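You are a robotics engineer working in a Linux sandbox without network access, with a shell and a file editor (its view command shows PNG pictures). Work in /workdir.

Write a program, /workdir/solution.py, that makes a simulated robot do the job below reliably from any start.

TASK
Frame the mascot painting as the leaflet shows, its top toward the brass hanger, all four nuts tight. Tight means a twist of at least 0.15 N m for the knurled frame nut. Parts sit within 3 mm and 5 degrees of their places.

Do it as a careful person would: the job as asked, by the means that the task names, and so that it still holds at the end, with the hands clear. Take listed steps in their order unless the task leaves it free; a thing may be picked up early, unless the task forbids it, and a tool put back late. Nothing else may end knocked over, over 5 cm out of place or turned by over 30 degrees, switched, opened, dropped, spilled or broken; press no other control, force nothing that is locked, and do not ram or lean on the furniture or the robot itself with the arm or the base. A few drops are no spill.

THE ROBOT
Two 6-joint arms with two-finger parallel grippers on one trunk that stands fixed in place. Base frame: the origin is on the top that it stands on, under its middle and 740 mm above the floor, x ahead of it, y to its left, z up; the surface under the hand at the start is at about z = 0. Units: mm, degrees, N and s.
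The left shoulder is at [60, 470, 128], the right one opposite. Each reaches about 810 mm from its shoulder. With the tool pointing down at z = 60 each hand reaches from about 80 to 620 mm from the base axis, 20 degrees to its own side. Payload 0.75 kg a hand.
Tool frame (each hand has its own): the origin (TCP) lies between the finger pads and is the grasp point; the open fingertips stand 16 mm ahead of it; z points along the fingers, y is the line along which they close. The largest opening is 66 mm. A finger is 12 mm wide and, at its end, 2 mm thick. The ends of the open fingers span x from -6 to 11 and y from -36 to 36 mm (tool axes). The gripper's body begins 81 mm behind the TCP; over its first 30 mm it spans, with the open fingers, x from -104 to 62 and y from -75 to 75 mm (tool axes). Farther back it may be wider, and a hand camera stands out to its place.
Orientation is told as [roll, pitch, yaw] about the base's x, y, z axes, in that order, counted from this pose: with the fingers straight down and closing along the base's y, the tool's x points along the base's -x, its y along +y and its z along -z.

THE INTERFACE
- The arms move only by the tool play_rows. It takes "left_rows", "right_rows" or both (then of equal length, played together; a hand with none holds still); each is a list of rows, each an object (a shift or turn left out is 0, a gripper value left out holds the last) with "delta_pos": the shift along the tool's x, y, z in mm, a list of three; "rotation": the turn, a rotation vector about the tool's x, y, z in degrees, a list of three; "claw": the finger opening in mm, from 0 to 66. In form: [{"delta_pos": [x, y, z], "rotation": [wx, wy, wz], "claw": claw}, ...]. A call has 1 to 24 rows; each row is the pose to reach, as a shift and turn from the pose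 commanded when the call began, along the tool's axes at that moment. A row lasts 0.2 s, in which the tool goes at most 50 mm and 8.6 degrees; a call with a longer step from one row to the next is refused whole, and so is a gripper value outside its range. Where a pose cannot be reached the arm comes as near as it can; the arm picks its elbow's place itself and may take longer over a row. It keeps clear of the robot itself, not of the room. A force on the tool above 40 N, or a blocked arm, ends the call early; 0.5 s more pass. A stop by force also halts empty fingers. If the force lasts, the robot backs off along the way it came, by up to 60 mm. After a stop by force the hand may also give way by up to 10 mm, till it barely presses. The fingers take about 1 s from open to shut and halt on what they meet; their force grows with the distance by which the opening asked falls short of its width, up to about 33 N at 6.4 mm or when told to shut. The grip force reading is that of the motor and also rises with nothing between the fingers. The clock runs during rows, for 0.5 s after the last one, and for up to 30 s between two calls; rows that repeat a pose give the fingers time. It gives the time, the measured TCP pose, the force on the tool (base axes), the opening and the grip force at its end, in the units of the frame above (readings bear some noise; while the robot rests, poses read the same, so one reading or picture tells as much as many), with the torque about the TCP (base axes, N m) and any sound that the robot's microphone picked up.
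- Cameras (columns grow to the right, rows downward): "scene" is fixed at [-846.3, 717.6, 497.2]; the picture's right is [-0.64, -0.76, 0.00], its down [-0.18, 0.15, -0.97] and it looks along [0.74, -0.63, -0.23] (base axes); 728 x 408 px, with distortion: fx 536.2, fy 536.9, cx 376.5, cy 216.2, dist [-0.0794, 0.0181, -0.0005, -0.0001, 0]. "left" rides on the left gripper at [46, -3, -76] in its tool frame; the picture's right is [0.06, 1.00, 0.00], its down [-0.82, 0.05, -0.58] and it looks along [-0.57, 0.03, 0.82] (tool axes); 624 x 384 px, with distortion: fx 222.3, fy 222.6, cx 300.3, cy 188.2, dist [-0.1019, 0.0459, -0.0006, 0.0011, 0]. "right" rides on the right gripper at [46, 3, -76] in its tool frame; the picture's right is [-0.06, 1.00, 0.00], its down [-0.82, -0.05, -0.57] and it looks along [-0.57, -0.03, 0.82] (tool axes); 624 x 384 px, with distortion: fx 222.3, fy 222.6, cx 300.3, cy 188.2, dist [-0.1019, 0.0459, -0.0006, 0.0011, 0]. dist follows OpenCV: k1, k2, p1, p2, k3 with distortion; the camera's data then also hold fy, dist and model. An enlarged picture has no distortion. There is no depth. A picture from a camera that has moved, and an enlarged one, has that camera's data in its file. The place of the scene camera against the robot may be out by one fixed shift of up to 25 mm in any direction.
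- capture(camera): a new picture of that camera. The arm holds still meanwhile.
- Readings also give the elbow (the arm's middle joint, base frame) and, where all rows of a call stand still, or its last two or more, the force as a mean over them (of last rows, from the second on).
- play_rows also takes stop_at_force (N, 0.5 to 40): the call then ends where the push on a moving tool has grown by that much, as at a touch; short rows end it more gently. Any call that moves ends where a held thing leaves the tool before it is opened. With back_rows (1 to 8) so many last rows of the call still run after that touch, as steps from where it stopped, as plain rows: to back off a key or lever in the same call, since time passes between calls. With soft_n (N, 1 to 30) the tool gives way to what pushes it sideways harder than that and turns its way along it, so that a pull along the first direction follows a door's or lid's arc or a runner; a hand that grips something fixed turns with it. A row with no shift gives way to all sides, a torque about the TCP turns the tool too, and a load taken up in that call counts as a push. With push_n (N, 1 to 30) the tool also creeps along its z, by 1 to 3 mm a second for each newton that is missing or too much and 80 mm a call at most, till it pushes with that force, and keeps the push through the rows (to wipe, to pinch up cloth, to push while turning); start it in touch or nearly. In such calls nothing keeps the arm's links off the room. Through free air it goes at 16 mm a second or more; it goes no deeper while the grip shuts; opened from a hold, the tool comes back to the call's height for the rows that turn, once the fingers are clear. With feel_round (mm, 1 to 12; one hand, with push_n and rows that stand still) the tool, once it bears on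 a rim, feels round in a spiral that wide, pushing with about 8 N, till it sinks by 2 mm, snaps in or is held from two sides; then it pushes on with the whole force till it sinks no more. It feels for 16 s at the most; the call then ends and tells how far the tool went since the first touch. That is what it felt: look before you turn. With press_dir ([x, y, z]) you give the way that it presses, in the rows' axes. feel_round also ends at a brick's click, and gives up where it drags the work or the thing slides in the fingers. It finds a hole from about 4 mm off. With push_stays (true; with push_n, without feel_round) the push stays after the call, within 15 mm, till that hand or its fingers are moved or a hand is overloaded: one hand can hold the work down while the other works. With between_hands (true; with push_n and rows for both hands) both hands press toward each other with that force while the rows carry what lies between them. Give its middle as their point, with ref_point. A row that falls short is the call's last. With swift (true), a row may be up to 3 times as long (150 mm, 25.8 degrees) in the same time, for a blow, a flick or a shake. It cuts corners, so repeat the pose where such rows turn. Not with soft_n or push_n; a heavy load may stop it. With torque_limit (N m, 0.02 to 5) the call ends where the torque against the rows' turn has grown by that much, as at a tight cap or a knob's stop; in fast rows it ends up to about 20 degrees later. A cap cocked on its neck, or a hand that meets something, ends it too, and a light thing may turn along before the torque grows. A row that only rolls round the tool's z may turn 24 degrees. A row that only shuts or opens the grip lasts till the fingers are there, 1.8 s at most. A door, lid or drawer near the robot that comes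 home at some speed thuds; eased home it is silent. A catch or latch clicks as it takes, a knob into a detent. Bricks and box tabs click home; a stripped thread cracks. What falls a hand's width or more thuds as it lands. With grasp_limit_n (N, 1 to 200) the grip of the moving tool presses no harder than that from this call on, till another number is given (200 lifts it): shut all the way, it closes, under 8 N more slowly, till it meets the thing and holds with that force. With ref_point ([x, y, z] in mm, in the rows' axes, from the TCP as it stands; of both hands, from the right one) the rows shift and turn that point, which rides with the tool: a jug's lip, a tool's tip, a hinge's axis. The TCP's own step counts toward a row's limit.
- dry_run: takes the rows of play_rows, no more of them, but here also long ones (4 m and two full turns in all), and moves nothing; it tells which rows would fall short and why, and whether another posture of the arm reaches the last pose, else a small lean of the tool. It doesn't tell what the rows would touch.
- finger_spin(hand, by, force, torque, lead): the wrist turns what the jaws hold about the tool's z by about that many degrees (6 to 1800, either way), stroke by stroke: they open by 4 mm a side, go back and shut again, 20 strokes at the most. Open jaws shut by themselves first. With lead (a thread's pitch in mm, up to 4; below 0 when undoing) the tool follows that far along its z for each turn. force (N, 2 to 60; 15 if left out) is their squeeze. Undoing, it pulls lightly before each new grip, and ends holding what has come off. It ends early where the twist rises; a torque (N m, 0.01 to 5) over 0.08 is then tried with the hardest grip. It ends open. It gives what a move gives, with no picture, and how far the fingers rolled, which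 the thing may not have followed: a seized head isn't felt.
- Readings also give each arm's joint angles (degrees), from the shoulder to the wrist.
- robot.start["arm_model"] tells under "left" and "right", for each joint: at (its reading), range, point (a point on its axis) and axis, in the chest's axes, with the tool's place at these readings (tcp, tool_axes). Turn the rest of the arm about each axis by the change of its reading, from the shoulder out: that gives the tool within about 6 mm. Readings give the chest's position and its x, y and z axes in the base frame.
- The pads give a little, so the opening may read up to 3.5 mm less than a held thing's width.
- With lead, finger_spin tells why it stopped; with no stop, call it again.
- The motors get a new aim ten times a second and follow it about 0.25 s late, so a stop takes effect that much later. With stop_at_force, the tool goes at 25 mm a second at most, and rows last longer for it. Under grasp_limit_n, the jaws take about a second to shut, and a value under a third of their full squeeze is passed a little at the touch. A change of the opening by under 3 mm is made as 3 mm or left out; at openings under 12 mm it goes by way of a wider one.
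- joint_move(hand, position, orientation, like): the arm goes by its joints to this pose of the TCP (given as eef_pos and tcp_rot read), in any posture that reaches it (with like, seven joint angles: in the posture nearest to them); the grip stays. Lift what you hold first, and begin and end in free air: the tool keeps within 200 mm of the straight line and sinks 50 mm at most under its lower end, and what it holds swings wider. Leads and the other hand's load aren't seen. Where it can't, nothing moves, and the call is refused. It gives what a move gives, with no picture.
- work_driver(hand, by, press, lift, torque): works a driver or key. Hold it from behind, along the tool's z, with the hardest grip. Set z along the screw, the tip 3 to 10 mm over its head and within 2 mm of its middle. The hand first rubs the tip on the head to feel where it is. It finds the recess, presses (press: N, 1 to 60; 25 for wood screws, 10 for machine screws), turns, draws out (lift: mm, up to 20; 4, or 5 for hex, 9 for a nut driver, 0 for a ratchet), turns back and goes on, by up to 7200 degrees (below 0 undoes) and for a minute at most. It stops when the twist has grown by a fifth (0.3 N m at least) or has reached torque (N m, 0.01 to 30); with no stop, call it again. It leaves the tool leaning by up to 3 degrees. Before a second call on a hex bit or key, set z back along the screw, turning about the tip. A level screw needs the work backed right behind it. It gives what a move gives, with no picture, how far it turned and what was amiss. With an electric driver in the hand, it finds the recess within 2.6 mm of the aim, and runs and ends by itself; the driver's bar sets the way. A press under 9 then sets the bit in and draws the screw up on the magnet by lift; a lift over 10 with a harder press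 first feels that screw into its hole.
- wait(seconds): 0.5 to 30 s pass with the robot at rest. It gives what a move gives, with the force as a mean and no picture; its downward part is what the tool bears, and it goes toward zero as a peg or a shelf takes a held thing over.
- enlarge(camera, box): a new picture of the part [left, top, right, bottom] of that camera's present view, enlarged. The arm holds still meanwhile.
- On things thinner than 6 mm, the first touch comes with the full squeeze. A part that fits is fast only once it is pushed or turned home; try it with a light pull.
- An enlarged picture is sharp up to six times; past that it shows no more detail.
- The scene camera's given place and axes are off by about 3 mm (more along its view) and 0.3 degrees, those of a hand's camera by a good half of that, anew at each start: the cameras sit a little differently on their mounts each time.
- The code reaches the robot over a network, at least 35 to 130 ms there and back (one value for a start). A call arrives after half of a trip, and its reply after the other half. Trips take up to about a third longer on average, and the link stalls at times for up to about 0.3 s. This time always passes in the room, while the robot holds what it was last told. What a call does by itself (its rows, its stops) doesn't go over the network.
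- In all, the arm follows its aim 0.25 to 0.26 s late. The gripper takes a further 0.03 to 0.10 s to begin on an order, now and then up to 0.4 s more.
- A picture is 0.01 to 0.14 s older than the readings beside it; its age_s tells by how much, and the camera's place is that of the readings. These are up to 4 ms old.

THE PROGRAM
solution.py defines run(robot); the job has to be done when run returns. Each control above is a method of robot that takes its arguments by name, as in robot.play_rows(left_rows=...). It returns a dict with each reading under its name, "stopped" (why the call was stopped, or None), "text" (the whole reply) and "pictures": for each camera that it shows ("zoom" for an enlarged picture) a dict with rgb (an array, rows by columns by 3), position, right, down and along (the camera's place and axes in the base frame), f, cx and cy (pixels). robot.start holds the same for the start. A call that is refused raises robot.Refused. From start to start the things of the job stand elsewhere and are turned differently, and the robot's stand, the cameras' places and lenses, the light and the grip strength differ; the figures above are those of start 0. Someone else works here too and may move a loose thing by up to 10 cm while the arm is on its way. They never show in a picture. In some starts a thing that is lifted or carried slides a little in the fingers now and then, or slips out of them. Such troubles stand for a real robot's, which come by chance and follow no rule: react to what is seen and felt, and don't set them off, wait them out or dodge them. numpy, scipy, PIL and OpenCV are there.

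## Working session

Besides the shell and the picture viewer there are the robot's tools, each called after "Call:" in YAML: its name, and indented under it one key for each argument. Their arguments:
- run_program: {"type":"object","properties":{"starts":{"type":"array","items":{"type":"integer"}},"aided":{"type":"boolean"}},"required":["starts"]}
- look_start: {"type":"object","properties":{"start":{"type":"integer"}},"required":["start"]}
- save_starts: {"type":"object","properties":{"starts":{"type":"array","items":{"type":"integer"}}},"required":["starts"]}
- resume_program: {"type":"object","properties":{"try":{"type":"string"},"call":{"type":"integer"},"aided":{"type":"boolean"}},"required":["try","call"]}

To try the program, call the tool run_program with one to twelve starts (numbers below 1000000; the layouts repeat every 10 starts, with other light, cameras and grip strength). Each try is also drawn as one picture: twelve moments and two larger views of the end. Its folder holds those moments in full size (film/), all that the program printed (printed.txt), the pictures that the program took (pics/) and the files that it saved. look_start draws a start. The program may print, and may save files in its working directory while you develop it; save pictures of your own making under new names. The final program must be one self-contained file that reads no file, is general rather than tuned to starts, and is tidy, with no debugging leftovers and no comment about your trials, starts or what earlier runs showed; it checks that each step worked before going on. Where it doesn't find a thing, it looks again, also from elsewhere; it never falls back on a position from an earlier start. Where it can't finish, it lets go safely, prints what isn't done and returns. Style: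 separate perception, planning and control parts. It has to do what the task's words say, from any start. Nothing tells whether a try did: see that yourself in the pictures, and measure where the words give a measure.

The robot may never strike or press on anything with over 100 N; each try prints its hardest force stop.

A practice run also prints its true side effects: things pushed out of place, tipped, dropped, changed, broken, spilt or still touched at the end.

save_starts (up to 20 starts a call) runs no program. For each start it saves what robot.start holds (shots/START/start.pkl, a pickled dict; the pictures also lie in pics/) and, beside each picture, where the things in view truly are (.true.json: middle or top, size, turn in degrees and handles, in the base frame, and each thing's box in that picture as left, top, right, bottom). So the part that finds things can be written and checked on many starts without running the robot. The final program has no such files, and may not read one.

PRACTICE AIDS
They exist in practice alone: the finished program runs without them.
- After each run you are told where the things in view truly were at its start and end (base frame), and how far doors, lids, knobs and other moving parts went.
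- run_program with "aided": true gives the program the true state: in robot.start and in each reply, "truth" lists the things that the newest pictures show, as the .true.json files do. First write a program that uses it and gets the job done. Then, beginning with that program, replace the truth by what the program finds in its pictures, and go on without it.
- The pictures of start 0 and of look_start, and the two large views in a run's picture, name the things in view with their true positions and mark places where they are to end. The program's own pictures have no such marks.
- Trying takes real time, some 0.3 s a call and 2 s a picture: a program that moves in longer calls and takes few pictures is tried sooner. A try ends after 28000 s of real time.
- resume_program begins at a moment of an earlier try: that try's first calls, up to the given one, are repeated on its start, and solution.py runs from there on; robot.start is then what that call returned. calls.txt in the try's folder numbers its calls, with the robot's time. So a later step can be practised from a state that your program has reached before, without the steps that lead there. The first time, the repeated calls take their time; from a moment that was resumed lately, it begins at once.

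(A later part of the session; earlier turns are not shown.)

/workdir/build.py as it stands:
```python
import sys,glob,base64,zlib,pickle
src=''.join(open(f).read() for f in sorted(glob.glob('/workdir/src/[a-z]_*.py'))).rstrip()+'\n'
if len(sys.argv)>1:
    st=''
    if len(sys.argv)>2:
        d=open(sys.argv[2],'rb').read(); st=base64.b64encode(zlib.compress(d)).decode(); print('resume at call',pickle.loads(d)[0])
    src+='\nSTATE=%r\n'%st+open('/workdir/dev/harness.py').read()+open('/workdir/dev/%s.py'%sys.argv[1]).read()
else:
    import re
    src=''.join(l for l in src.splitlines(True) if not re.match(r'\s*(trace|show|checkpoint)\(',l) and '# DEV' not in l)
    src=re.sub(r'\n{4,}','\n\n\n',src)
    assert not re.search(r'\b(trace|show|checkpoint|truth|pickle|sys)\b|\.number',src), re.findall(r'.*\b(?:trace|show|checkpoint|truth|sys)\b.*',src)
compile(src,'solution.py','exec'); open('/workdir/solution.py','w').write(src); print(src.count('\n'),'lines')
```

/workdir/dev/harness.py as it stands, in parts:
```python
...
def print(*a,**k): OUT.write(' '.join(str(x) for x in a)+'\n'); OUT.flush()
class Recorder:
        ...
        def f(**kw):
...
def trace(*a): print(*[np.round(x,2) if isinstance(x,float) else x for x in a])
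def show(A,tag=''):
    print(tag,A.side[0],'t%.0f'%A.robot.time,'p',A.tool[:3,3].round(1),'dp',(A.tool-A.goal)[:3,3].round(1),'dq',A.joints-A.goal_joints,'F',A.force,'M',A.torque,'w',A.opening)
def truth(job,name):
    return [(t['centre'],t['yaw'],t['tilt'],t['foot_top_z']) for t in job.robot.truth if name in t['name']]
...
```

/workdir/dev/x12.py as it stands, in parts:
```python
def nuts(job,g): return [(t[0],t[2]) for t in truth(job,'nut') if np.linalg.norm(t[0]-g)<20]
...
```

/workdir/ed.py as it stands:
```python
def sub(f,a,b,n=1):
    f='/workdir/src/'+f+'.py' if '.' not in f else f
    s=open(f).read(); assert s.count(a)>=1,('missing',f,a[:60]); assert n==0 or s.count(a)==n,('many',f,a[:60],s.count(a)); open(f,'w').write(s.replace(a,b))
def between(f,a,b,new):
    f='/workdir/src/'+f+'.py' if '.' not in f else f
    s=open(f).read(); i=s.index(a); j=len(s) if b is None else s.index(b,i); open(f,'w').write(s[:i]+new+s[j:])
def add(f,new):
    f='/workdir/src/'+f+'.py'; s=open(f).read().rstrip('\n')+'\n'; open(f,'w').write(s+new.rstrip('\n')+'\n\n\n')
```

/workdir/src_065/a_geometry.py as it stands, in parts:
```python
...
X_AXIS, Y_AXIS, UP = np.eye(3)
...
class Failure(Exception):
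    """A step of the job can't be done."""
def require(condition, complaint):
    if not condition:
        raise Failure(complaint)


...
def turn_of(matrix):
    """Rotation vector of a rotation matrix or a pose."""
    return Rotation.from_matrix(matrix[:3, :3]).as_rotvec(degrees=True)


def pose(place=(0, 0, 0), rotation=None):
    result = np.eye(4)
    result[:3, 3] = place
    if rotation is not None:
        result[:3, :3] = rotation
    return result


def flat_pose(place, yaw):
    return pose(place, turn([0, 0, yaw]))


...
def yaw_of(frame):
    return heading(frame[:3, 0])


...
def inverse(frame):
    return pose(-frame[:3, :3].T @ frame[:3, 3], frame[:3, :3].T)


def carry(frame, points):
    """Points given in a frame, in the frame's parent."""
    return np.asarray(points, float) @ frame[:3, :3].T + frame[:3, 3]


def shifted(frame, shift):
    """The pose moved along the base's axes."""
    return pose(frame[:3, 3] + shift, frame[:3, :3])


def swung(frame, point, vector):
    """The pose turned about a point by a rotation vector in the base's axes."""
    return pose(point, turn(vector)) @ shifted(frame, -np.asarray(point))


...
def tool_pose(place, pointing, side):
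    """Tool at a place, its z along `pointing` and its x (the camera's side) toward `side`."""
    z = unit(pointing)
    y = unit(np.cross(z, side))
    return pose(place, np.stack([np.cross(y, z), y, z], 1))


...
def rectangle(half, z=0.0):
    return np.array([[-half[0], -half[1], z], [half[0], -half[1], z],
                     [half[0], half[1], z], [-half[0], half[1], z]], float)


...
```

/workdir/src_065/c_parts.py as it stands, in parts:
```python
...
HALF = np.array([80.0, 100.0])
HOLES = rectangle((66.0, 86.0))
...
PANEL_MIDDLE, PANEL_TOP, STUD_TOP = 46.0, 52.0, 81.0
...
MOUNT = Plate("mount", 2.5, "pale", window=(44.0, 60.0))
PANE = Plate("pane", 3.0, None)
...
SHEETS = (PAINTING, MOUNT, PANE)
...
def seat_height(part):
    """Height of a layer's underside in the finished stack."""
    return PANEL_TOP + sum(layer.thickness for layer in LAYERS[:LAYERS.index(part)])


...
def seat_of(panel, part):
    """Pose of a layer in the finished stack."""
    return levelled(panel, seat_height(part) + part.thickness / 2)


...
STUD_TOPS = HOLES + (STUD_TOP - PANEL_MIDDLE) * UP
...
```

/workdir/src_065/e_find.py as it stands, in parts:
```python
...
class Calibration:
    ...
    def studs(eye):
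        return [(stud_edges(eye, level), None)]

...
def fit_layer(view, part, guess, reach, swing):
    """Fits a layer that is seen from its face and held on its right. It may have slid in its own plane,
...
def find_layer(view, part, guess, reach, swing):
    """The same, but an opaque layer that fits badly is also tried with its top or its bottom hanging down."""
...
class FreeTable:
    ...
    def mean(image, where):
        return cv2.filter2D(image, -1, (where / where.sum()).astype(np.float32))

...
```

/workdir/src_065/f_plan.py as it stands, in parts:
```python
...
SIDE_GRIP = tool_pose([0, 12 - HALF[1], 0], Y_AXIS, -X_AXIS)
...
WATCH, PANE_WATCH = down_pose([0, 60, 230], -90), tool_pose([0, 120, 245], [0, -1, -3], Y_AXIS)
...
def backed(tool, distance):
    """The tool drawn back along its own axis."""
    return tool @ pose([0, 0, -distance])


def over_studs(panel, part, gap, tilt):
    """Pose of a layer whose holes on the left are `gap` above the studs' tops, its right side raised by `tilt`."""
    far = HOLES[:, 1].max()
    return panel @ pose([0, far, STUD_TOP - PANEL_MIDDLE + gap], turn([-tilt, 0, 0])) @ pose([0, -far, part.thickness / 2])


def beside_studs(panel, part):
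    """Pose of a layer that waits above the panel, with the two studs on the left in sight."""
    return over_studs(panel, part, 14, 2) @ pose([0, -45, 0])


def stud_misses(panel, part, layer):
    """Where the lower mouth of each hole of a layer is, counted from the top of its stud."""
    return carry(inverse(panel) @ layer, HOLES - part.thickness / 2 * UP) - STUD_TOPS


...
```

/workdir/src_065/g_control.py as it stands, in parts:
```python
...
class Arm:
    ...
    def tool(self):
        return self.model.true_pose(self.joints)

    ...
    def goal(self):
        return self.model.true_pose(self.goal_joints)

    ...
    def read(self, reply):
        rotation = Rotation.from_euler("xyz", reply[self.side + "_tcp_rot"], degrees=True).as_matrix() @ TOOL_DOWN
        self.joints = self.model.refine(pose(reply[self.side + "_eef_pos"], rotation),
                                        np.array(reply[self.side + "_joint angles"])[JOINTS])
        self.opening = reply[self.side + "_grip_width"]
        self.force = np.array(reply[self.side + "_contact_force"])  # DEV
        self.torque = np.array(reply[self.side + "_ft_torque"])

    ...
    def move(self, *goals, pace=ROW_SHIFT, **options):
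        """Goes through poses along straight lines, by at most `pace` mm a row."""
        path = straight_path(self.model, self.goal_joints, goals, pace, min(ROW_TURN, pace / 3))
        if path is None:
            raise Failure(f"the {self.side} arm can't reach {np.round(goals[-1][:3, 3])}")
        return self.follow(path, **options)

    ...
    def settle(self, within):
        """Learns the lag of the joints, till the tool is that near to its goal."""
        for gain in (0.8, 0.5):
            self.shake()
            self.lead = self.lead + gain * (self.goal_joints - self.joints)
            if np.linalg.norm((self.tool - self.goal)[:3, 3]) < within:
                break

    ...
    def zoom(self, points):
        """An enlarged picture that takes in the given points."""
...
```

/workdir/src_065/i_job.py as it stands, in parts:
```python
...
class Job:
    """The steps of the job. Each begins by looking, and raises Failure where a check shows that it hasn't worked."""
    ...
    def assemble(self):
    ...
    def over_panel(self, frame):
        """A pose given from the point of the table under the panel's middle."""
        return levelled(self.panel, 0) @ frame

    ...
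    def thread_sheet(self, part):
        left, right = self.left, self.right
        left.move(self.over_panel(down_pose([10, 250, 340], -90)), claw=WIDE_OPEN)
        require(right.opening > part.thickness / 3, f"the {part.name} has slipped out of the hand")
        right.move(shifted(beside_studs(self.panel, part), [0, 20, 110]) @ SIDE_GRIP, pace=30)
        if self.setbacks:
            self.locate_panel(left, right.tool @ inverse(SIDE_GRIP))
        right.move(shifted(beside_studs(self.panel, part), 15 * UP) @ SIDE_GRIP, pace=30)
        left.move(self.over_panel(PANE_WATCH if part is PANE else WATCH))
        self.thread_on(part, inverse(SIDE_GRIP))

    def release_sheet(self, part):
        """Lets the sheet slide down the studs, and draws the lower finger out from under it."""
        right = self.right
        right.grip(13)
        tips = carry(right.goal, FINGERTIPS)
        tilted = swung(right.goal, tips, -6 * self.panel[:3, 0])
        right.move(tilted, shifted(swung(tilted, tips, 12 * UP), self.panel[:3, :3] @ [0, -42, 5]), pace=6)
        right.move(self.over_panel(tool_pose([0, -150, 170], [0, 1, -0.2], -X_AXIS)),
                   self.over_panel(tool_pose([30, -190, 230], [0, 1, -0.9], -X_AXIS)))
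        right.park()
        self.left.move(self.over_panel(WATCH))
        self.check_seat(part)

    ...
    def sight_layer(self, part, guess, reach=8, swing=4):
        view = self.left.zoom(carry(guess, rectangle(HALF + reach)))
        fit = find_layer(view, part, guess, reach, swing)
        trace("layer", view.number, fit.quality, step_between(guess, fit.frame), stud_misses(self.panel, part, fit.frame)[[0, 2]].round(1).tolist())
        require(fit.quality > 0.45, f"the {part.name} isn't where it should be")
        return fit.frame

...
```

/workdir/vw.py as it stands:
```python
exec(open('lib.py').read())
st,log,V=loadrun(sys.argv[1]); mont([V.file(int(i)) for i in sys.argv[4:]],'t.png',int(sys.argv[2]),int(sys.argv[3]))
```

View /workdir/t.png

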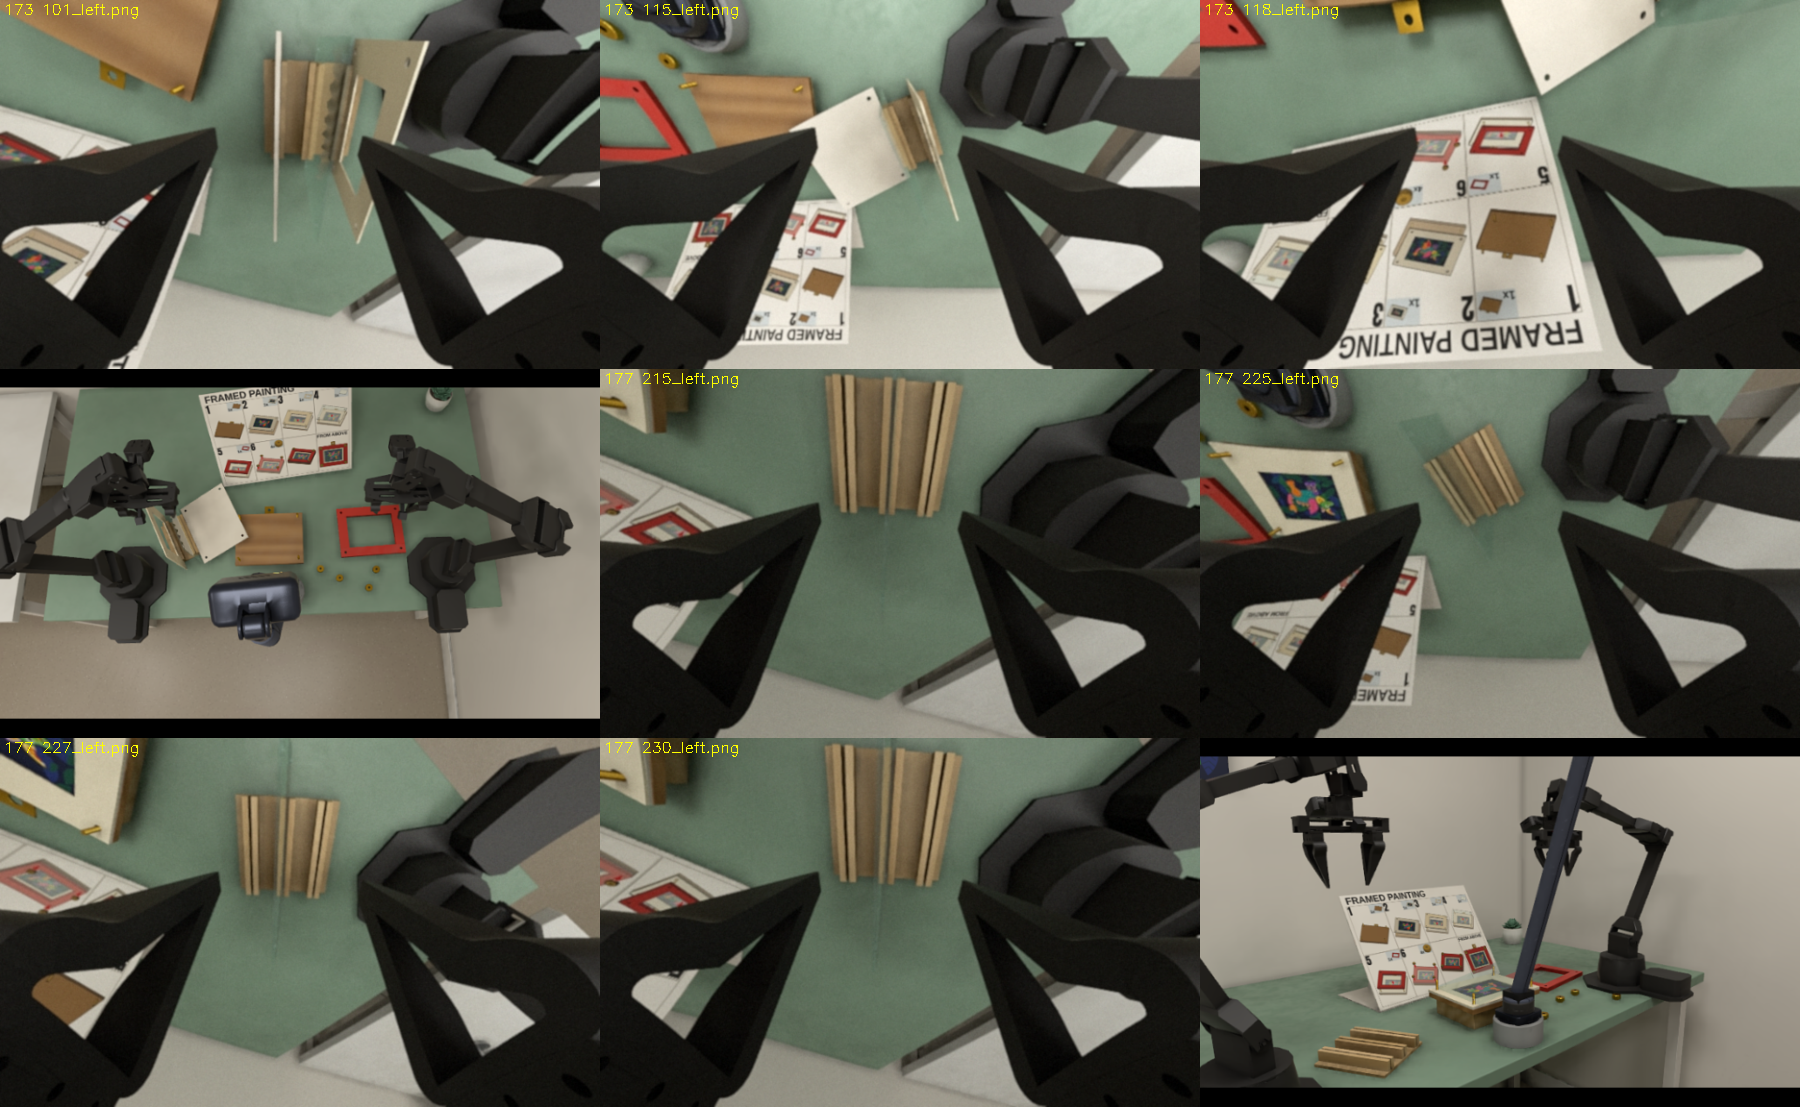

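```bash
cd /workdir && python3 - <<'E'
from ed import *
sub('f_plan','''def stud_misses(panel, part, layer):''','''def propped_on_studs(panel, part, shift):
    """Pose of a sheet that has fallen `shift` too far to the right: it rests on the right studs and on its left edge."""
    tilt = np.degrees(np.arcsin((STUD_TOP - seat_height(part)) / (HALF[1] - HOLES[0, 1] - shift)))
    return swung(over_studs(panel, part, 0, 0) @ pose(-shift * Y_AXIS), carry(panel, STUD_TOPS[0]), -tilt * panel[:3, 0])


def stud_misses(panel, part, layer):''')
sub('i_job','''        require(right.opening > part.thickness / 3, f"the {part.name} has slipped out of the hand")
''','''        if not part.thickness / 3 < right.opening < 3 * part.thickness and not self.retake_sheet(part):
            return
''')
sub('i_job','''    def release_sheet(self, part):''','''    def retake_sheet(self, part):
        """The right hand takes up a sheet that has fallen onto the studs. False if it has gone down them by itself."""
        left, right = self.left, self.right
        right.move(backed(shifted(beside_studs(self.panel, part), 30 * UP) @ SIDE_GRIP, 50), pace=15, claw=16)
        left.move(self.over_panel(PANE_WATCH))
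        guesses = [propped_on_studs(self.panel, part, shift) for shift in (20, 45)]
        guesses += [over_studs(self.panel, part, 0, 0), seat_of(self.panel, part)]
        view = left.zoom(carry(guesses[0], rectangle(HALF + 35)))
        fits = [find_layer(view, part, guess, 20, 12) for guess in guesses]
        fit = max(fits, key=lambda fit: fit.quality)
        trace("retake", view.number, [(round(f.quality, 2), f.matched, f.frame[:3, 3].round().tolist()) for f in fits], turn_of(fit.frame[:3, :3]), truth(self, part.name)[:1])
        require(fit.quality > 0.45, f"the {part.name} has slipped out of the hand")
        if stud_misses(self.panel, part, fit.frame)[:, 2].max() < -15:
            return False
        # The hand slopes down, so that its rail stays above what lies on the table.
        grip = tool_pose(carry(fit.frame, SIDE_GRIP[:3, 3]), fit.frame[:3, 1] * [1, 1, 0] - 0.12 * UP, -fit.frame[:3, 0])
        right.move(backed(grip, 40), pace=10)
        right.settle(2)
        right.move(grip, pace=6)
        show(right, "retaking")
        require(right.grip(0) > part.thickness / 3, f"the fingers missed the {part.name}")
        right.move(shifted(grip, 45 * UP), pace=6)
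        return True

    def release_sheet(self, part):''')
open('dev/x16.py','w').write('''DROPS=[(0,-40,25,0),(3,6,3,0),(-8,-30,60,4)]
def experiment(job):
    real=Job.thread_on; drops={p:list(DROPS) for p in SHEETS}
    def thread_on(self,part,held):
        if not drops[part]: return real(self,part,held)
        x,y,gap,yaw=drops[part].pop(0); print('DROP',part.name,x,y,gap,yaw); a=self.right
        a.move(over_studs(self.panel,part,gap+4,2)@flat_pose([x,y,0],yaw)@SIDE_GRIP,pace=15)
        a.move(backed(a.goal,0.1),claw=14); a.move(backed(shifted(a.goal,10*UP),50)); a.grip(0); raise Failure('dropped')
    Job.thread_on=thread_on
    def stop(self): raise SystemError('DONE')
    Job.lay_frame=stop
    job.assemble()
''')
E
sed -i 's/(round(f.quality, 2), f.matched/(round(float(f.quality), 2), f.matched/' src/i_job.py; python3 build.py x16 runs/061_start167/ck_cal.pkl
```

```text
resume at call 55
2489 lines
```

Call:
resume_program:
  try: "061_start167"
  call: 55
  aided: true

```text
start 167: the program ran to its end; ended at 214 s after 77 calls; force stops 0; side effects: none; picture: runs/067_start167/film.png
truly, at the start (base frame, mm): mascot painting middle [160.0, 207.0, 86.0], turned 31.0 degrees; cream window mount middle [111.0, 290.0, 86.0], turned 31.0 degrees; clear acrylic pane middle [136.0, 248.0, 86.0], turned 31.0 degrees; red picture frame middle [206.0, -265.0, 6.0], turned -93.0 degrees; knurled frame nut middle [34.0, -114.0, 7.0], turned -63.0 degrees; knurled frame nut middle [80.0, -226.0, 7.0], turned -93.0 degrees; knurled frame nut middle [87.0, -295.0, 7.0], turned -60.0 degrees; knurled frame nut middle [-8.0, -341.0, 7.0], turned -111.0 degrees; leaflet middle [435.0, -65.0, 133.0], turned -84.0 degrees; frame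 back panel middle [174.0, -50.0, 61.0], turned -90.0 degrees; slotted sheet stand middle [136.0, 247.0, 13.0], turned -59.0 degrees
truly, at the end (base frame, mm): mascot painting middle [168.0, -48.0, 54.0], turned -68.0 degrees; cream window mount middle [111.0, 290.0, 86.0], turned 31.0 degrees; clear acrylic pane middle [136.0, 248.0, 86.0], turned 31.0 degrees; red picture frame middle [243.0, -345.0, 6.0], turned -81.0 degrees; knurled frame nut middle [34.0, -114.0, 7.0], turned -63.0 degrees; knurled frame nut middle [80.0, -226.0, 7.0], turned -93.0 degrees; knurled frame nut middle [87.0, -295.0, 7.0], turned -60.0 degrees; knurled frame nut middle [-8.0, -341.0, 7.0], turned -111.0 degrees; frame back panel middle [174.0, -50.0, 61.0], turned -90.0 degrees; slotted sheet stand middle [136.0, 247.0, 13.0], turned -59.0 degrees; leaflet middle [435.0, -65.0, 133.0], turned -84.0 degrees
```

```bash
cd /workdir && grep "^DROP\|^reta\|RETRY\|STOP\|^seat\|Error\|Failure" runs/067_start167/out.txt | sed 's/\.0\b//g' | cut -c1-250
```

```text
DROP painting 0 -40 25 0
RETRY thread_sheet dropped
DROP painting 3 6 3 0
RETRY thread_sheet dropped
DROP painting -8 -30 60 4
RETRY thread_sheet dropped
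retake 15 [(0.28, 45, [169, -54, 68]), (0.28, 45, [174, -73, 78]), (0.28, 41, [139, -33, 86]), (0.39, 61, [162, -54, 51])] [0.15 0.27 0.64] [([168, -48, 54], -68, 0, [52, 55])]
RETRY thread_sheet the painting has slipped out of the hand
    raise Failure(complaint)
<run_path>.Failure: the painting has slipped out of the hand
```

```bash
cd /workdir && cat > dev/x16.py <<'E'
DROPS=[(0,-45,0),(4,7,0),(-6,-26,3)]
def experiment(job):
    real=Job.thread_on; drops={p:list(DROPS) for p in SHEETS}
    def thread_on(self,part,held):
        if not drops[part]: return real(self,part,held)
        x,y,yaw=drops[part].pop(0); print('DROP',part.name,x,y,yaw); a=self.right
        held=inverse(a.tool)@self.sight_layer(part,a.tool@held,30,16)
        P=(propped_on_studs(self.panel,part,-y)@flat_pose([x,0,0],yaw) if y<-17 else over_studs(self.panel,part,0,1)@flat_pose([x,y,0],yaw))@inverse(held)
        a.move(shifted(P,15*UP),pace=15); a.move(P,pace=4)
        a.grip(16); a.move(backed(a.goal,45),pace=8); a.move(shifted(a.goal,40*UP)); a.grip(0); raise Failure('dropped')
    Job.thread_on=thread_on
    def stop(self): raise SystemError('DONE')
    Job.lay_frame=stop
    job.assemble()
E
python3 build.py x16 runs/061_start167/ck_cal.pkl
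```

```text
resume at call 55
2491 lines
```

Call:
resume_program:
  try: "061_start167"
  call: 55
  aided: true

```text
start 167: the program ran to its end; ended at 237 s after 81 calls; force stops 0; side effects: pf front is still touched; picture: runs/068_start167/film.png
truly, at the start (base frame, mm): mascot painting middle [160.0, 207.0, 86.0], turned 31.0 degrees; cream window mount middle [111.0, 290.0, 86.0], turned 31.0 degrees; clear acrylic pane middle [136.0, 248.0, 86.0], turned 31.0 degrees; red picture frame middle [206.0, -265.0, 6.0], turned -93.0 degrees; knurled frame nut middle [34.0, -114.0, 7.0], turned -63.0 degrees; knurled frame nut middle [80.0, -226.0, 7.0], turned -93.0 degrees; knurled frame nut middle [87.0, -295.0, 7.0], turned -60.0 degrees; knurled frame nut middle [-8.0, -341.0, 7.0], turned -111.0 degrees; leaflet middle [435.0, -65.0, 133.0], turned -84.0 degrees; frame back panel middle [174.0, -50.0, 61.0], turned -90.0 degrees; slotted sheet stand middle [136.0, 247.0, 13.0], turned -59.0 degrees
truly, at the end (base frame, mm): mascot painting middle [167.0, -40.0, 83.0], turned -92.0 degrees; cream window mount middle [111.0, 290.0, 86.0], turned 31.0 degrees; clear acrylic pane middle [136.0, 248.0, 86.0], turned 31.0 degrees; red picture frame middle [245.0, -350.0, 6.0], turned -79.0 degrees; knurled frame nut middle [34.0, -114.0, 7.0], turned -63.0 degrees; knurled frame nut middle [80.0, -226.0, 7.0], turned -93.0 degrees; knurled frame nut middle [87.0, -295.0, 7.0], turned -60.0 degrees; knurled frame nut middle [-8.0, -341.0, 7.0], turned -111.0 degrees; frame back panel middle [174.0, -50.0, 61.0], turned -90.0 degrees; leaflet middle [435.0, -65.0, 133.0], turned -84.0 degrees; slotted sheet stand middle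 [136.0, 247.0, 13.0], turned -59.0 degrees
```

```bash
cd /workdir && grep "^DROP\|^reta\|RETRY\|STOP\|^seat\|Error\|Failure" runs/068_start167/out.txt | grep -v "dropped" | sed 's/\.0\b//g' | cut -c1-250
```

```text
DROP painting 0 -45 0
retake 12 [(0.56, 88, [163, -96, 78]), (0.89, 141, [164, -98, 77]), (0.39, 61, [163, -48, 67]), (0.35, 55, [167, -56, 48])] [-11.59  -0.11  -0.08] [([161, -95, 74], -91, 12, [52, 97])]
retaking r t207 p [ 164.3 -185.5   93.4] dp [ 0.9 -0.9 -1.2] dq [-0.35  0.14  0.05 -0.16 -0.09 -0.17] F [-0.3  1.5 -0.2] M [-0.11 -0.02 -0.09] w 16.1
DROP painting 4 7 0
STOP [ 164.01 -162.67   85.1 ] None ["right hand out of reach, approached as far as the arm can: row 5 (row 5: the arm would meet the robot's body; short by 6 mm and 0 degrees)"]
RETRY thread_sheet the right arm was stopped: out of reach
STOP [ 164.34 -163.24   84.8 ] None ["right hand out of reach, approached as far as the arm can: row 1 (row 1: the arm would meet the robot's body; short by 14 mm and 0 degrees)"]
RETRY thread_sheet the right arm was stopped: out of reach
STOP [ 164.56 -163.74   84.91] None ["right hand out of reach, approached as far as the arm can: row 1 (row 1: the arm would meet the robot's body; short by 15 mm and 0 degrees)"]
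RETRY thread_sheet the right arm was stopped: out of reach
    raise Failure(f"the {self.side} arm was stopped: {why}")
<run_path>.Failure: the right arm was stopped: out of reach
```

```bash
cd /workdir && python3 - <<'E'
from ed import *
sub('i_job','''        right.move(backed(shifted(beside_studs(self.panel, part), 30 * UP) @ SIDE_GRIP, 50), pace=15, claw=16)
''','''        right.move(shifted(right.goal, 25 * UP), backed(shifted(beside_studs(self.panel, part), 30 * UP) @ SIDE_GRIP, 50), pace=15, claw=16)
''')
sub('dev/x16.py','a.grip(16); a.move(backed(a.goal,45),pace=8)','a.grip(16); g=swung(a.goal,a.goal[:3,3],-6*(y>=-17)*X_AXIS); a.move(g,backed(g,40),pace=8)')
E
python3 build.py x16 runs/061_start167/ck_cal.pkl
```

```text
resume at call 55
2491 lines
```

Call:
resume_program:
  try: "061_start167"
  call: 55
  aided: true

```text
start 167: the program ran to its end; ended at 780 s after 334 calls; force stops 0; side effects: none; picture: runs/069_start167/film.png
truly, at the start (base frame, mm): mascot painting middle [160.0, 207.0, 86.0], turned 31.0 degrees; cream window mount middle [111.0, 290.0, 86.0], turned 31.0 degrees; clear acrylic pane middle [136.0, 248.0, 86.0], turned 31.0 degrees; red picture frame middle [206.0, -265.0, 6.0], turned -93.0 degrees; knurled frame nut middle [34.0, -114.0, 7.0], turned -63.0 degrees; knurled frame nut middle [80.0, -226.0, 7.0], turned -93.0 degrees; knurled frame nut middle [87.0, -295.0, 7.0], turned -60.0 degrees; knurled frame nut middle [-8.0, -341.0, 7.0], turned -111.0 degrees; leaflet middle [435.0, -65.0, 133.0], turned -84.0 degrees; frame back panel middle [174.0, -50.0, 61.0], turned -90.0 degrees; slotted sheet stand middle [136.0, 247.0, 13.0], turned -59.0 degrees
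truly, at the end (base frame, mm): mascot painting middle [160.0, -51.0, 54.0], turned -89.0 degrees; cream window mount middle [160.0, -51.0, 56.0], turned -89.0 degrees; clear acrylic pane middle [168.0, -40.0, 83.0], turned -90.0 degrees; red picture frame middle [244.0, -345.0, 6.0], turned -80.0 degrees; knurled frame nut middle [34.0, -114.0, 7.0], turned -63.0 degrees; knurled frame nut middle [80.0, -226.0, 7.0], turned -93.0 degrees; knurled frame nut middle [87.0, -295.0, 7.0], turned -60.0 degrees; knurled frame nut middle [-8.0, -341.0, 7.0], turned -111.0 degrees; slotted sheet stand middle [135.0, 250.0, 13.0], turned -59.0 degrees; frame back panel middle [175.0, -50.0, 61.0], turned -89.0 degrees; leaflet middle [435.0, -65.0, 133.0], turned -84.0 degrees
```

```bash
cd /workdir && grep "^DROP\|^reta\|RETRY\|STOP\|^seat\|Error\|Failure" runs/069_start167/out.txt | grep -v "dropped" | sed 's/\.0\b//g' | cut -c1-250
```

```text
DROP painting 0 -45 0
retake 12 [(0.45, 71, [160, -66, 70]), (0.89, 141, [160, -99, 77]), (0.38, 60, [160, -64, 71]), (0.39, 62, [159, -51, 57])] [-11.67  -0.     0.81] [([157, -95, 74], -90, 12, [52, 97])]
retaking r t209 p [ 160.4 -186.    91.8] dp [-0.6 -1.1 -2.7] dq [ 0.03 -0.    0.24  0.12 -0.59  0.1 ] F [-0.5 -0.3 -3.6] M [-0.09 -0.05 -0.02] w 16.1
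DROP painting 4 7 0
retake 18 [(0.45, 71, [172, -47, 77]), (0.31, 49, [166, -82, 80]), (0.85, 135, [169, -42, 85]), (0.44, 70, [175, -46, 64])] [-0.08  0.09 -0.01] [([167, -39, 83], -91, 0, [81, 84])]
retaking r t274 p [ 169.9 -130.5   82. ] dp [ 0.9 -0.5 -2.9] dq [ 0.04  0.01  0.06  0.32 -0.79  0.02] F [-0.7 -0.3 -3.1] M [-0.02 -0.03  0.  ] w 16.1
DROP painting -6 -26 3
retake 22 [(0.84, 128, [155, -77, 75]), (0.8, 122, [155, -77, 75]), (0.5, 77, [153, -44, 69]), (0.39, 61, [158, -54, 45])] [-9.75  0.17  3.36] [([153, -74, 72], -87, 10, [52, 92])]
retaking r t329 p [ 160.7 -164.1   89.6] dp [ 0.5 -0.3  0. ] dq [ 0.35 -0.39  0.3   0.96 -0.39  0.1 ] F [-0.8 -0.5  1.4] M [-0.16 -0.01  0.06] w 16.1
seat painting [1.28 1.49 1.57 1.36] [([160, -51, 54], -89, 0, [52, 55])]
DROP mount 0 -45 0
retake 40 [(0.78, 120, [165, -95, 76]), (0.81, 124, [165, -97, 77]), (0.53, 82, [164, -55, 69]), (0.38, 58, [165, -51, 59])] [-10.37  -0.07   1.5 ] [([163, -95, 75], -89, 11, [55, 95])]
retaking r t474 p [ 168.4 -184.    90.7] dp [ 1.1 -0.  -2.1] dq [ 0.    0.45 -0.05  0.31 -0.08 -0.44] F [ 0.1  1.  -4.7] M [ 0.08 -0.08  0.  ] w 16.1
DROP mount 4 7 0
retake 44 [(0.44, 67, [166, -51, 76]), (0.33, 51, [166, -92, 81]), (0.73, 113, [168, -46, 85]), (0.36, 55, [164, -50, 66])] [0.24 0.08 0.48] [([166, -43, 82], -90, 0, [81, 84])]
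retaking r t534 p [ 170.  -133.9   85. ] dp [0.9 0.4 0.8] dq [ 0.08 -0.04 -0.05  0.35  0.08  0.36] F [ 0.4 -0.8  1.6] M [-0.04  0.05 -0.04] w 16.1
DROP mount -6 -26 3
retake 48 [(0.81, 123, [158, -80, 75]), (0.81, 123, [158, -80, 75]), (0.45, 68, [158, -75, 78]), (0.34, 53, [158, -41, 59])] [-8.95  0.08  3.5 ] [([156, -77, 73], -87, 9, [55, 91])]
retaking r t588 p [ 162.7 -167.5   89.3] dp [-1.  -0.7  0.5] dq [ 0.05 -0.59  0.23 -0.07 -0.5   0.43] F [ 0.3 -1.2 -3.7] M [ 0.11 -0.06  0.03] w 16.1
seat mount [1.44 1.69 1.69 1.44] [([160, -51, 56], -89, 0, [55, 58])]
DROP pane 0 -45 0
retake 66 [(0.76, 75, [162, -95, 77]), (0.77, 76, [162, -95, 77]), (0.56, 45, [162, -45, 73]), (0.41, 41, [157, -46, 61])] [-8.51 -0.15  1.55] [([158, -92, 76], -89, 9, [58, 94])]
retaking r t727 p [ 165.4 -181.7   88.7] dp [ 1.4  0.1 -1.3] dq [ 0.04 -0.14 -0.07  0.31 -0.63  0.7 ] F [ 0.1 -2.4 -4.4] M [ 0.09 -0.07  0.05] w 16.1
DROP pane 4 7 0
retake 70 [(0.46, 40, [176, -54, 68]), (0.39, 30, [172, -117, 77]), (0.5, 42, [166, -33, 90]), (0.53, 51, [179, -45, 61])] [0.95 0.54 0.57] [([168, -40, 83], -90, 0, [81, 84])]
seat pane [1.25 1.52 1.57 1.29] [([168, -40, 83], -90, 0, [81, 84]), ([175, -50, 61], -89, 0, [40, 81])]
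    def stop(self): raise SystemError('DONE')
SystemError: DONE
```

```bash
cd /workdir && python3 - <<'E'
from ed import *
between('i_job','''        guesses = [propped_on_studs''','''        right.move(backed(grip, 40), pace=10)''','''        guesses = [propped_on_studs(self.panel, part, shift) for shift in (20, 45)] + [over_studs(self.panel, part, 0, 0)]
        view = left.zoom(carry(guesses[0], rectangle(HALF + 35)))
        fits = [find_layer(view, part, guess, 20, 12) for guess in guesses] + [fit_layer(view, part, seat_of(self.panel, part), 3, 2)]
        fit = max(fits, key=lambda fit: fit.quality)
        trace("retake", view.number, [(round(float(f.quality), 2), f.matched, f.frame[:3, 3].round().tolist()) for f in fits], turn_of(fit.frame[:3, :3]), truth(self, part.name)[:1])
        require(fit.quality > 0.45, f"the {part.name} has slipped out of the hand")
        if stud_misses(self.panel, part, fit.frame)[:, 2].max() < -15:
            return False
        grip = fallen_sheet_grip(self.panel, fit.frame)
''')
sub('f_plan','''def stud_misses(panel, part, layer):''','''def fallen_sheet_grip(panel, sheet):
    """The tool on the right edge of a sheet that rests on the studs. It slopes, so that its rail stays above the nuts."""
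    place = carry(sheet, SIDE_GRIP[:3, 3])
    overhang = max(HOLES[0, 1] - carry(inverse(panel), place)[1], 0)
    return flat_pose(np.r_[place[:2], STUD_TOP + 2 + overhang / 5], yaw_of(sheet)) @ tool_pose([0, 0, 0], [0, 1, -0.12], -X_AXIS)


def stud_misses(panel, part, layer):''')
E
sed -i 's/drops={p:list(DROPS) for p in SHEETS}/drops={p:list(DROPS) for p in SHEETS}; drops[PANE]=[(4,7,0),(-6,-20,3),(-5,-4,-2)]/' dev/x16.py; sed -n '/^def search_rectangles/,$p' src/d_vision.py; python3 build.py x16 runs/061_start165/ck_mount.pkl
```

```text
def search_rectangles(view, frame, halves, reach, swing):
    """Slides and turns rectangles about one middle in the plane of a frame, onto edges however faint.
    Gives the part of their length that lies on an edge, and the pose."""
    size = np.max(halves, axis=0).astype(int) + reach + 12
    grid = np.stack(np.meshgrid(np.arange(-size[0], size[0] + 1), np.arange(-size[1], size[1] + 1), 0, indexing="ij"), -1)[:, :, 0]
    smooth = cv2.GaussianBlur(view.rgb, (0, 0), max(0.5, 0.6 * view.focal[0] / view.depth(frame[:3, 3])))
    best = (-np.inf, frame)
    for yaw in np.arange(-swing, swing + 0.1, 1.0):
        turned = frame @ flat_pose([0, 0, 0], yaw)
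        pixels = view.project(carry(turned, grid))
        image = read_pixels(smooth, pixels)
        seen = cv2.erode(read_pixels(view.clear, pixels, cv2.INTER_NEAREST), np.ones((5, 5), np.uint8)) > 0
        score = 0
        for order in ((0, 1), (1, 0)):
            rise = np.linalg.norm(np.gradient(cv2.blur(image.transpose(order + (2,)), (15, 1)), axis=0), axis=2)
            crest = rise - cv2.morphologyEx(rise, cv2.MORPH_OPEN, np.ones((7, 1), np.uint8))
            edge = np.where(seen.transpose(order), np.clip(crest - 0.5, 0, 1), 0.3).astype(np.float32)
            edge = cv2.blur(cv2.dilate(edge, np.ones((3, 1), np.uint8)), (1, 3))
            row, column = size[list(order)]
            for half in halves:
                across, along = np.round(half).astype(int)[list(order)]
                sums = cv2.boxFilter(edge, -1, (2 * along + 1, 1), normalize=False)
                for line in (row - across, row + across):
                    score = score + sums[line - reach:line + reach + 1, column - reach:column + reach + 1].transpose(order)
        if score.max() > best[0]:
            best = (score.max(), turned @ pose(np.r_[np.subtract(np.unravel_index(score.argmax(), score.shape), reach), 0]))
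    return best[0] / (4 * np.sum(halves)), best[1]


resume at call 187
2496 lines
```

Call:
resume_program:
  try: "061_start165"
  call: 187
  aided: true

```text
start 165: the program ran to its end; ended at 411 s after 56 calls; force stops 0; side effects: none; picture: runs/070_start165/film.png
truly, at the start (base frame, mm): mascot painting middle [230.0, 214.0, 86.0], turned 17.0 degrees; cream window mount middle [202.0, 306.0, 86.0], turned 17.0 degrees; clear acrylic pane middle [216.0, 260.0, 86.0], turned 17.0 degrees; red picture frame middle [214.0, -181.0, 6.0], turned -77.0 degrees; knurled frame nut middle [74.0, -52.0, 7.0], turned -125.0 degrees; knurled frame nut middle [-31.0, -121.0, 7.0], turned -102.0 degrees; knurled frame nut middle [19.0, -174.0, 7.0], turned -125.0 degrees; knurled frame nut middle [45.0, -287.0, 7.0], turned -55.0 degrees; slotted sheet stand middle [217.0, 258.0, 13.0], turned -73.0 degrees; leaflet middle [475.0, 42.0, 133.0], turned -96.0 degrees; frame back panel middle [174.0, 50.0, 61.0], turned -90.0 degrees
truly, at the end (base frame, mm): mascot painting middle [159.0, 49.0, 54.0], turned -90.0 degrees; cream window mount middle [159.0, 49.0, 56.0], turned -90.0 degrees; clear acrylic pane middle [165.0, 57.0, 83.0], turned -90.0 degrees; red picture frame middle [173.0, -167.0, 6.0], turned -89.0 degrees; knurled frame nut middle [74.0, -52.0, 7.0], turned -125.0 degrees; knurled frame nut middle [-31.0, -121.0, 7.0], turned -102.0 degrees; knurled frame nut middle [19.0, -174.0, 7.0], turned -125.0 degrees; knurled frame nut middle [45.0, -287.0, 7.0], turned -55.0 degrees; slotted sheet stand middle [216.0, 260.0, 13.0], turned -73.0 degrees; frame back panel middle [174.0, 50.0, 61.0], turned -90.0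 degrees
```

```bash
cd /workdir && grep "^DROP\|^reta\|RETRY\|STOP\|^seat\|Error\|Failure" runs/070_start165/out.txt | grep -v "dropped" | sed 's/\.0\b//g' | cut -c1-250
```

```text
DROP pane 4 7 0
retake 7 [(0.64, 54, [169, 3, 78]), (0.53, 46, [170, -3, 75]), (0.48, 39, [172, 55, 70]), (0.61, 30, [161, 47, 51])] [-7.61  0.9  -4.47] [([165, 57, 83], -90, 0, [81, 84])]
retaking r t384 p [162.8 -84.   91.8] dp [0.6 0.1 0.2] dq [-0.04  0.13 -0.03  0.1   0.29  0.01] F [-0.6  0.4 -0.6] M [-0.12  0.08 -0.03] w 16
RETRY thread_sheet the fingers missed the pane
retake 8 [(0.52, 45, [167, 4, 80]), (0.54, 47, [168, -5, 78]), (0.58, 47, [170, 56, 79]), (0.6, 40, [166, 48, 55])] [-3.75 -1.39 -0.26] [([165, 57, 83], -90, 0, [81, 84])]
seat pane [0.95 1.51 1.72 1.15] [([165, 57, 83], -90, 0, [81, 84]), ([174, 50, 61], -90, 0, [40, 81])]
    def stop(self): raise SystemError('DONE')
SystemError: DONE
```

```bash
cd /workdir && python3 vw.py 070_start165 2 800 6 7
```

```text
(no output)
```

View /workdir/t.png

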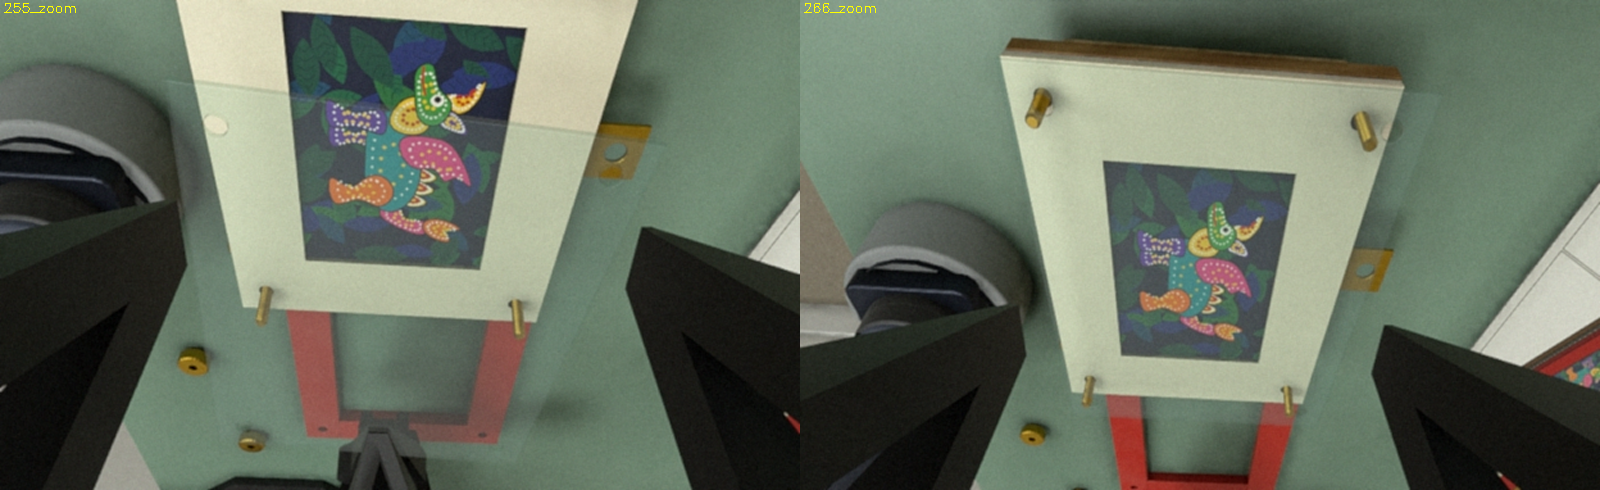

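```bash
cd /workdir && python3 - <<'E'
from ed import *
s=open('src/f_plan.py').read()
prop=s[s.index('def propped_on_studs'):s.index('def fallen_sheet_grip')]
open('dev/x16.py','a').write(prop)
between('f_plan','def propped_on_studs','def stud_misses','''def fallen_sheet_grip(panel, overhang):
    """The tool on a sheet that is propped on the right studs, `overhang` to the right of them."""
    return panel @ tool_pose(STUD_TOPS[:2].mean(0) + [0, -overhang, 1.5 + overhang / 7], [0, 8, -1], -X_AXIS)


''')
between('i_job','    def retake_sheet','    def release_sheet','''    def retake_sheet(self, part):
        """The right hand feels for the edge of a sheet that has fallen onto the studs, and takes it up. False if none is there."""
        arm = self.right
        arm.move(shifted(arm.goal, 25 * UP), shifted(fallen_sheet_grip(self.panel, 95), 30 * UP), fallen_sheet_grip(self.panel, 90), pace=15)
        arm.settle(2)

        def pinch(overhang):
            arm.grip(20)
            arm.move(fallen_sheet_grip(self.panel, overhang), pace=6)
            show(arm, "retaking")
            return arm.grip(0) > part.thickness / 3

        if not any(pinch(overhang) and pinch(overhang - 18) for overhang in range(75, 0, -15)):
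            return False
        arm.move(shifted(arm.goal, 45 * UP), pace=6)
        return True

''')
sub('dev/x16.py','drops[PANE]=[(4,7,0),(-6,-20,3),(-5,-4,-2)]','drops[PANE]=[(4,7,0),(-6,-20,3),(-5,-50,-2)]; drops[MOUNT]=[(0,-45,0),(-7,-4,0)]')
E
python3 build.py x16 runs/061_start169/ck_painting.pkl
```

```text
resume at call 120
2489 lines
```

Call:
resume_program:
  try: "061_start169"
  call: 120
  aided: true

```text
start 169: the program ran to its end; ended at 619 s after 252 calls; force stops 0; side effects: none; picture: runs/071_start169/film.png
truly, at the start (base frame, mm): mascot painting middle [189.0, 135.0, 86.0], turned -19.0 degrees; cream window mount middle [221.0, 226.0, 86.0], turned -19.0 degrees; clear acrylic pane middle [205.0, 180.0, 86.0], turned -19.0 degrees; red picture frame middle [193.0, -262.0, 6.0], turned -73.0 degrees; knurled frame nut middle [20.0, -136.0, 7.0], turned -84.0 degrees; knurled frame nut middle [-20.0, -219.0, 7.0], turned -76.0 degrees; knurled frame nut middle [-6.0, -345.0, 7.0], turned -96.0 degrees; knurled frame nut middle [45.0, -305.0, 7.0], turned -74.0 degrees; leaflet middle [494.0, -48.0, 133.0], turned -92.0 degrees; frame back panel middle [174.0, -50.0, 61.0], turned -90.0 degrees; slotted sheet stand middle [204.0, 179.0, 13.0], turned -109.0 degrees
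truly, at the end (base frame, mm): mascot painting middle [161.0, -50.0, 54.0], turned -89.0 degrees; cream window mount middle [161.0, -50.0, 56.0], turned -89.0 degrees; clear acrylic pane middle [161.0, -50.0, 59.0], turned -89.0 degrees; red picture frame middle [281.0, -271.0, 6.0], turned -90.0 degrees; knurled frame nut middle [20.0, -136.0, 7.0], turned -84.0 degrees; knurled frame nut middle [-20.0, -219.0, 7.0], turned -76.0 degrees; knurled frame nut middle [-6.0, -345.0, 7.0], turned -96.0 degrees; knurled frame nut middle [45.0, -305.0, 7.0], turned -74.0 degrees; slotted sheet stand middle [205.0, 181.0, 13.0], turned -109.0 degrees; frame back panel middle [175.0, -49.0, 61.0], turned -89.0 degrees
```

```bash
cd /workdir && grep "^DROP\|^reta\|RETRY\|STOP\|^seat\|Error\|Failure" runs/071_start169/out.txt | grep -v "dropped" | sed 's/\.0\b//g; s/dq \[[^]]*\]//; s/M \[[^]]*\]//' | cut -c1-170
```

```text
DROP mount 0 -45 0
retaking r t273 p [ 167.9 -209.7   91.6] dp [ 0.9  0.3 -1.2]  F [ 0.4  0.7 -3.6]  w 20
retaking r t277 p [ 167.5 -194.2   89. ] dp [ 0.8  0.8 -1.7]  F [ 0.2  1.  -5.9]  w 20
retaking r t281 p [ 167.2 -176.6   86.8] dp [ 0.9  0.4 -1.4]  F [ 1.6  1.6 -4.1]  w 20.3
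DROP mount -7 -4 0
retaking r t318 p [ 164.7 -211.7   92.7] dp [ 0.3  0.1 -0.5]  F [ 1.3 -0.2 -5.1]  w 20
retaking r t322 p [ 165.5 -196.3   90.9] dp [ 1.2  0.5 -0.2]  F [ 0.8 -1.3 -0.6]  w 20
retaking r t325 p [ 166.  -181.3   89.7] dp [1.9 0.6 0.7]  F [ 1.1 -1.  -1.8]  w 20
retaking r t329 p [ 164.5 -166.1   87.6] dp [0.5 0.7 0.8]  F [-0.4  0.8 -5.1]  w 20
retaking r t333 p [ 163.9 -148.    85.4] dp [0.  0.9 1.2]  F [-0.6  1.  -1.8]  w 20.3
seat mount [1.59 1.8  1.98 1.77] [([161, -51, 56], -89, 0, [55, 58])]
DROP pane 4 7 0
retaking r t465 p [ 166.2 -210.6   94.5] dp [ 0.6  0.5 -0.6]  F [ 1.4 -0.1 -1.4]  w 20
retaking r t469 p [ 165.  -195.7   92.7] dp [-0.3  0.4 -0.3]  F [ 0.9 -0.2 -5.2]  w 20
retaking r t474 p [ 164.4 -180.9   91.6] dp [-0.6  0.2  0.8]  F [-1.2  0.4  0.3]  w 20
retaking r t477 p [ 165.6 -166.2   88.4] dp [ 0.8 -0.  -0.2]  F [ 0.6 -0.3 -3.9]  w 20
retaking r t481 p [ 164.9 -150.1   87.3] dp [0.3 1.  0.8]  F [0.6 0.  0.3]  w 20
retaking r t485 p [ 163.2 -132.    85.6] dp [-1.   1.1  1.8]  F [-0.4  1.8 -0.2]  w 19.5
DROP pane -6 -20 3
retaking r t521 p [ 164.3 -210.5   93. ] dp [-0.8  0.1 -0.2]  F [-0.2  0.3 -5.7]  w 20
retaking r t525 p [ 164.7 -195.4   91.3] dp [-0.2  0.2  0.3]  F [ 0.6  0.7 -5.6]  w 20
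retaking r t529 p [ 164.9 -180.    89.6] dp [0.2 0.6 0.6]  F [ 1.   2.4 -2.9]  w 20
retaking r t532 p [ 164.1 -162.2   86. ] dp [-0.4  0.4 -0.4]  F [ 0.8  1.3 -4.6]  w 19.5
DROP pane -5 -50 -2
retaking r t568 p [ 165.2 -208.1   93. ] dp [-0.6  0.5 -0.2]  F [-0.4  1.5 -6.2]  w 20
retaking r t572 p [ 166.7 -190.2   89.9] dp [ 1.2  0.4 -0.8]  F [ 2.6  0.1 -4.1]  w 20.2
seat pane [1.69 1.71 1.47 1.46] [([161, -50, 59], -89, 0, [58, 61]), ([175, -49, 61], -89, 0, [40, 81])]
    def stop(self): raise SystemError('DONE')
SystemError: DONE
```

```bash
cd /workdir && python3 build.py xa
```

```text
2472 lines
```

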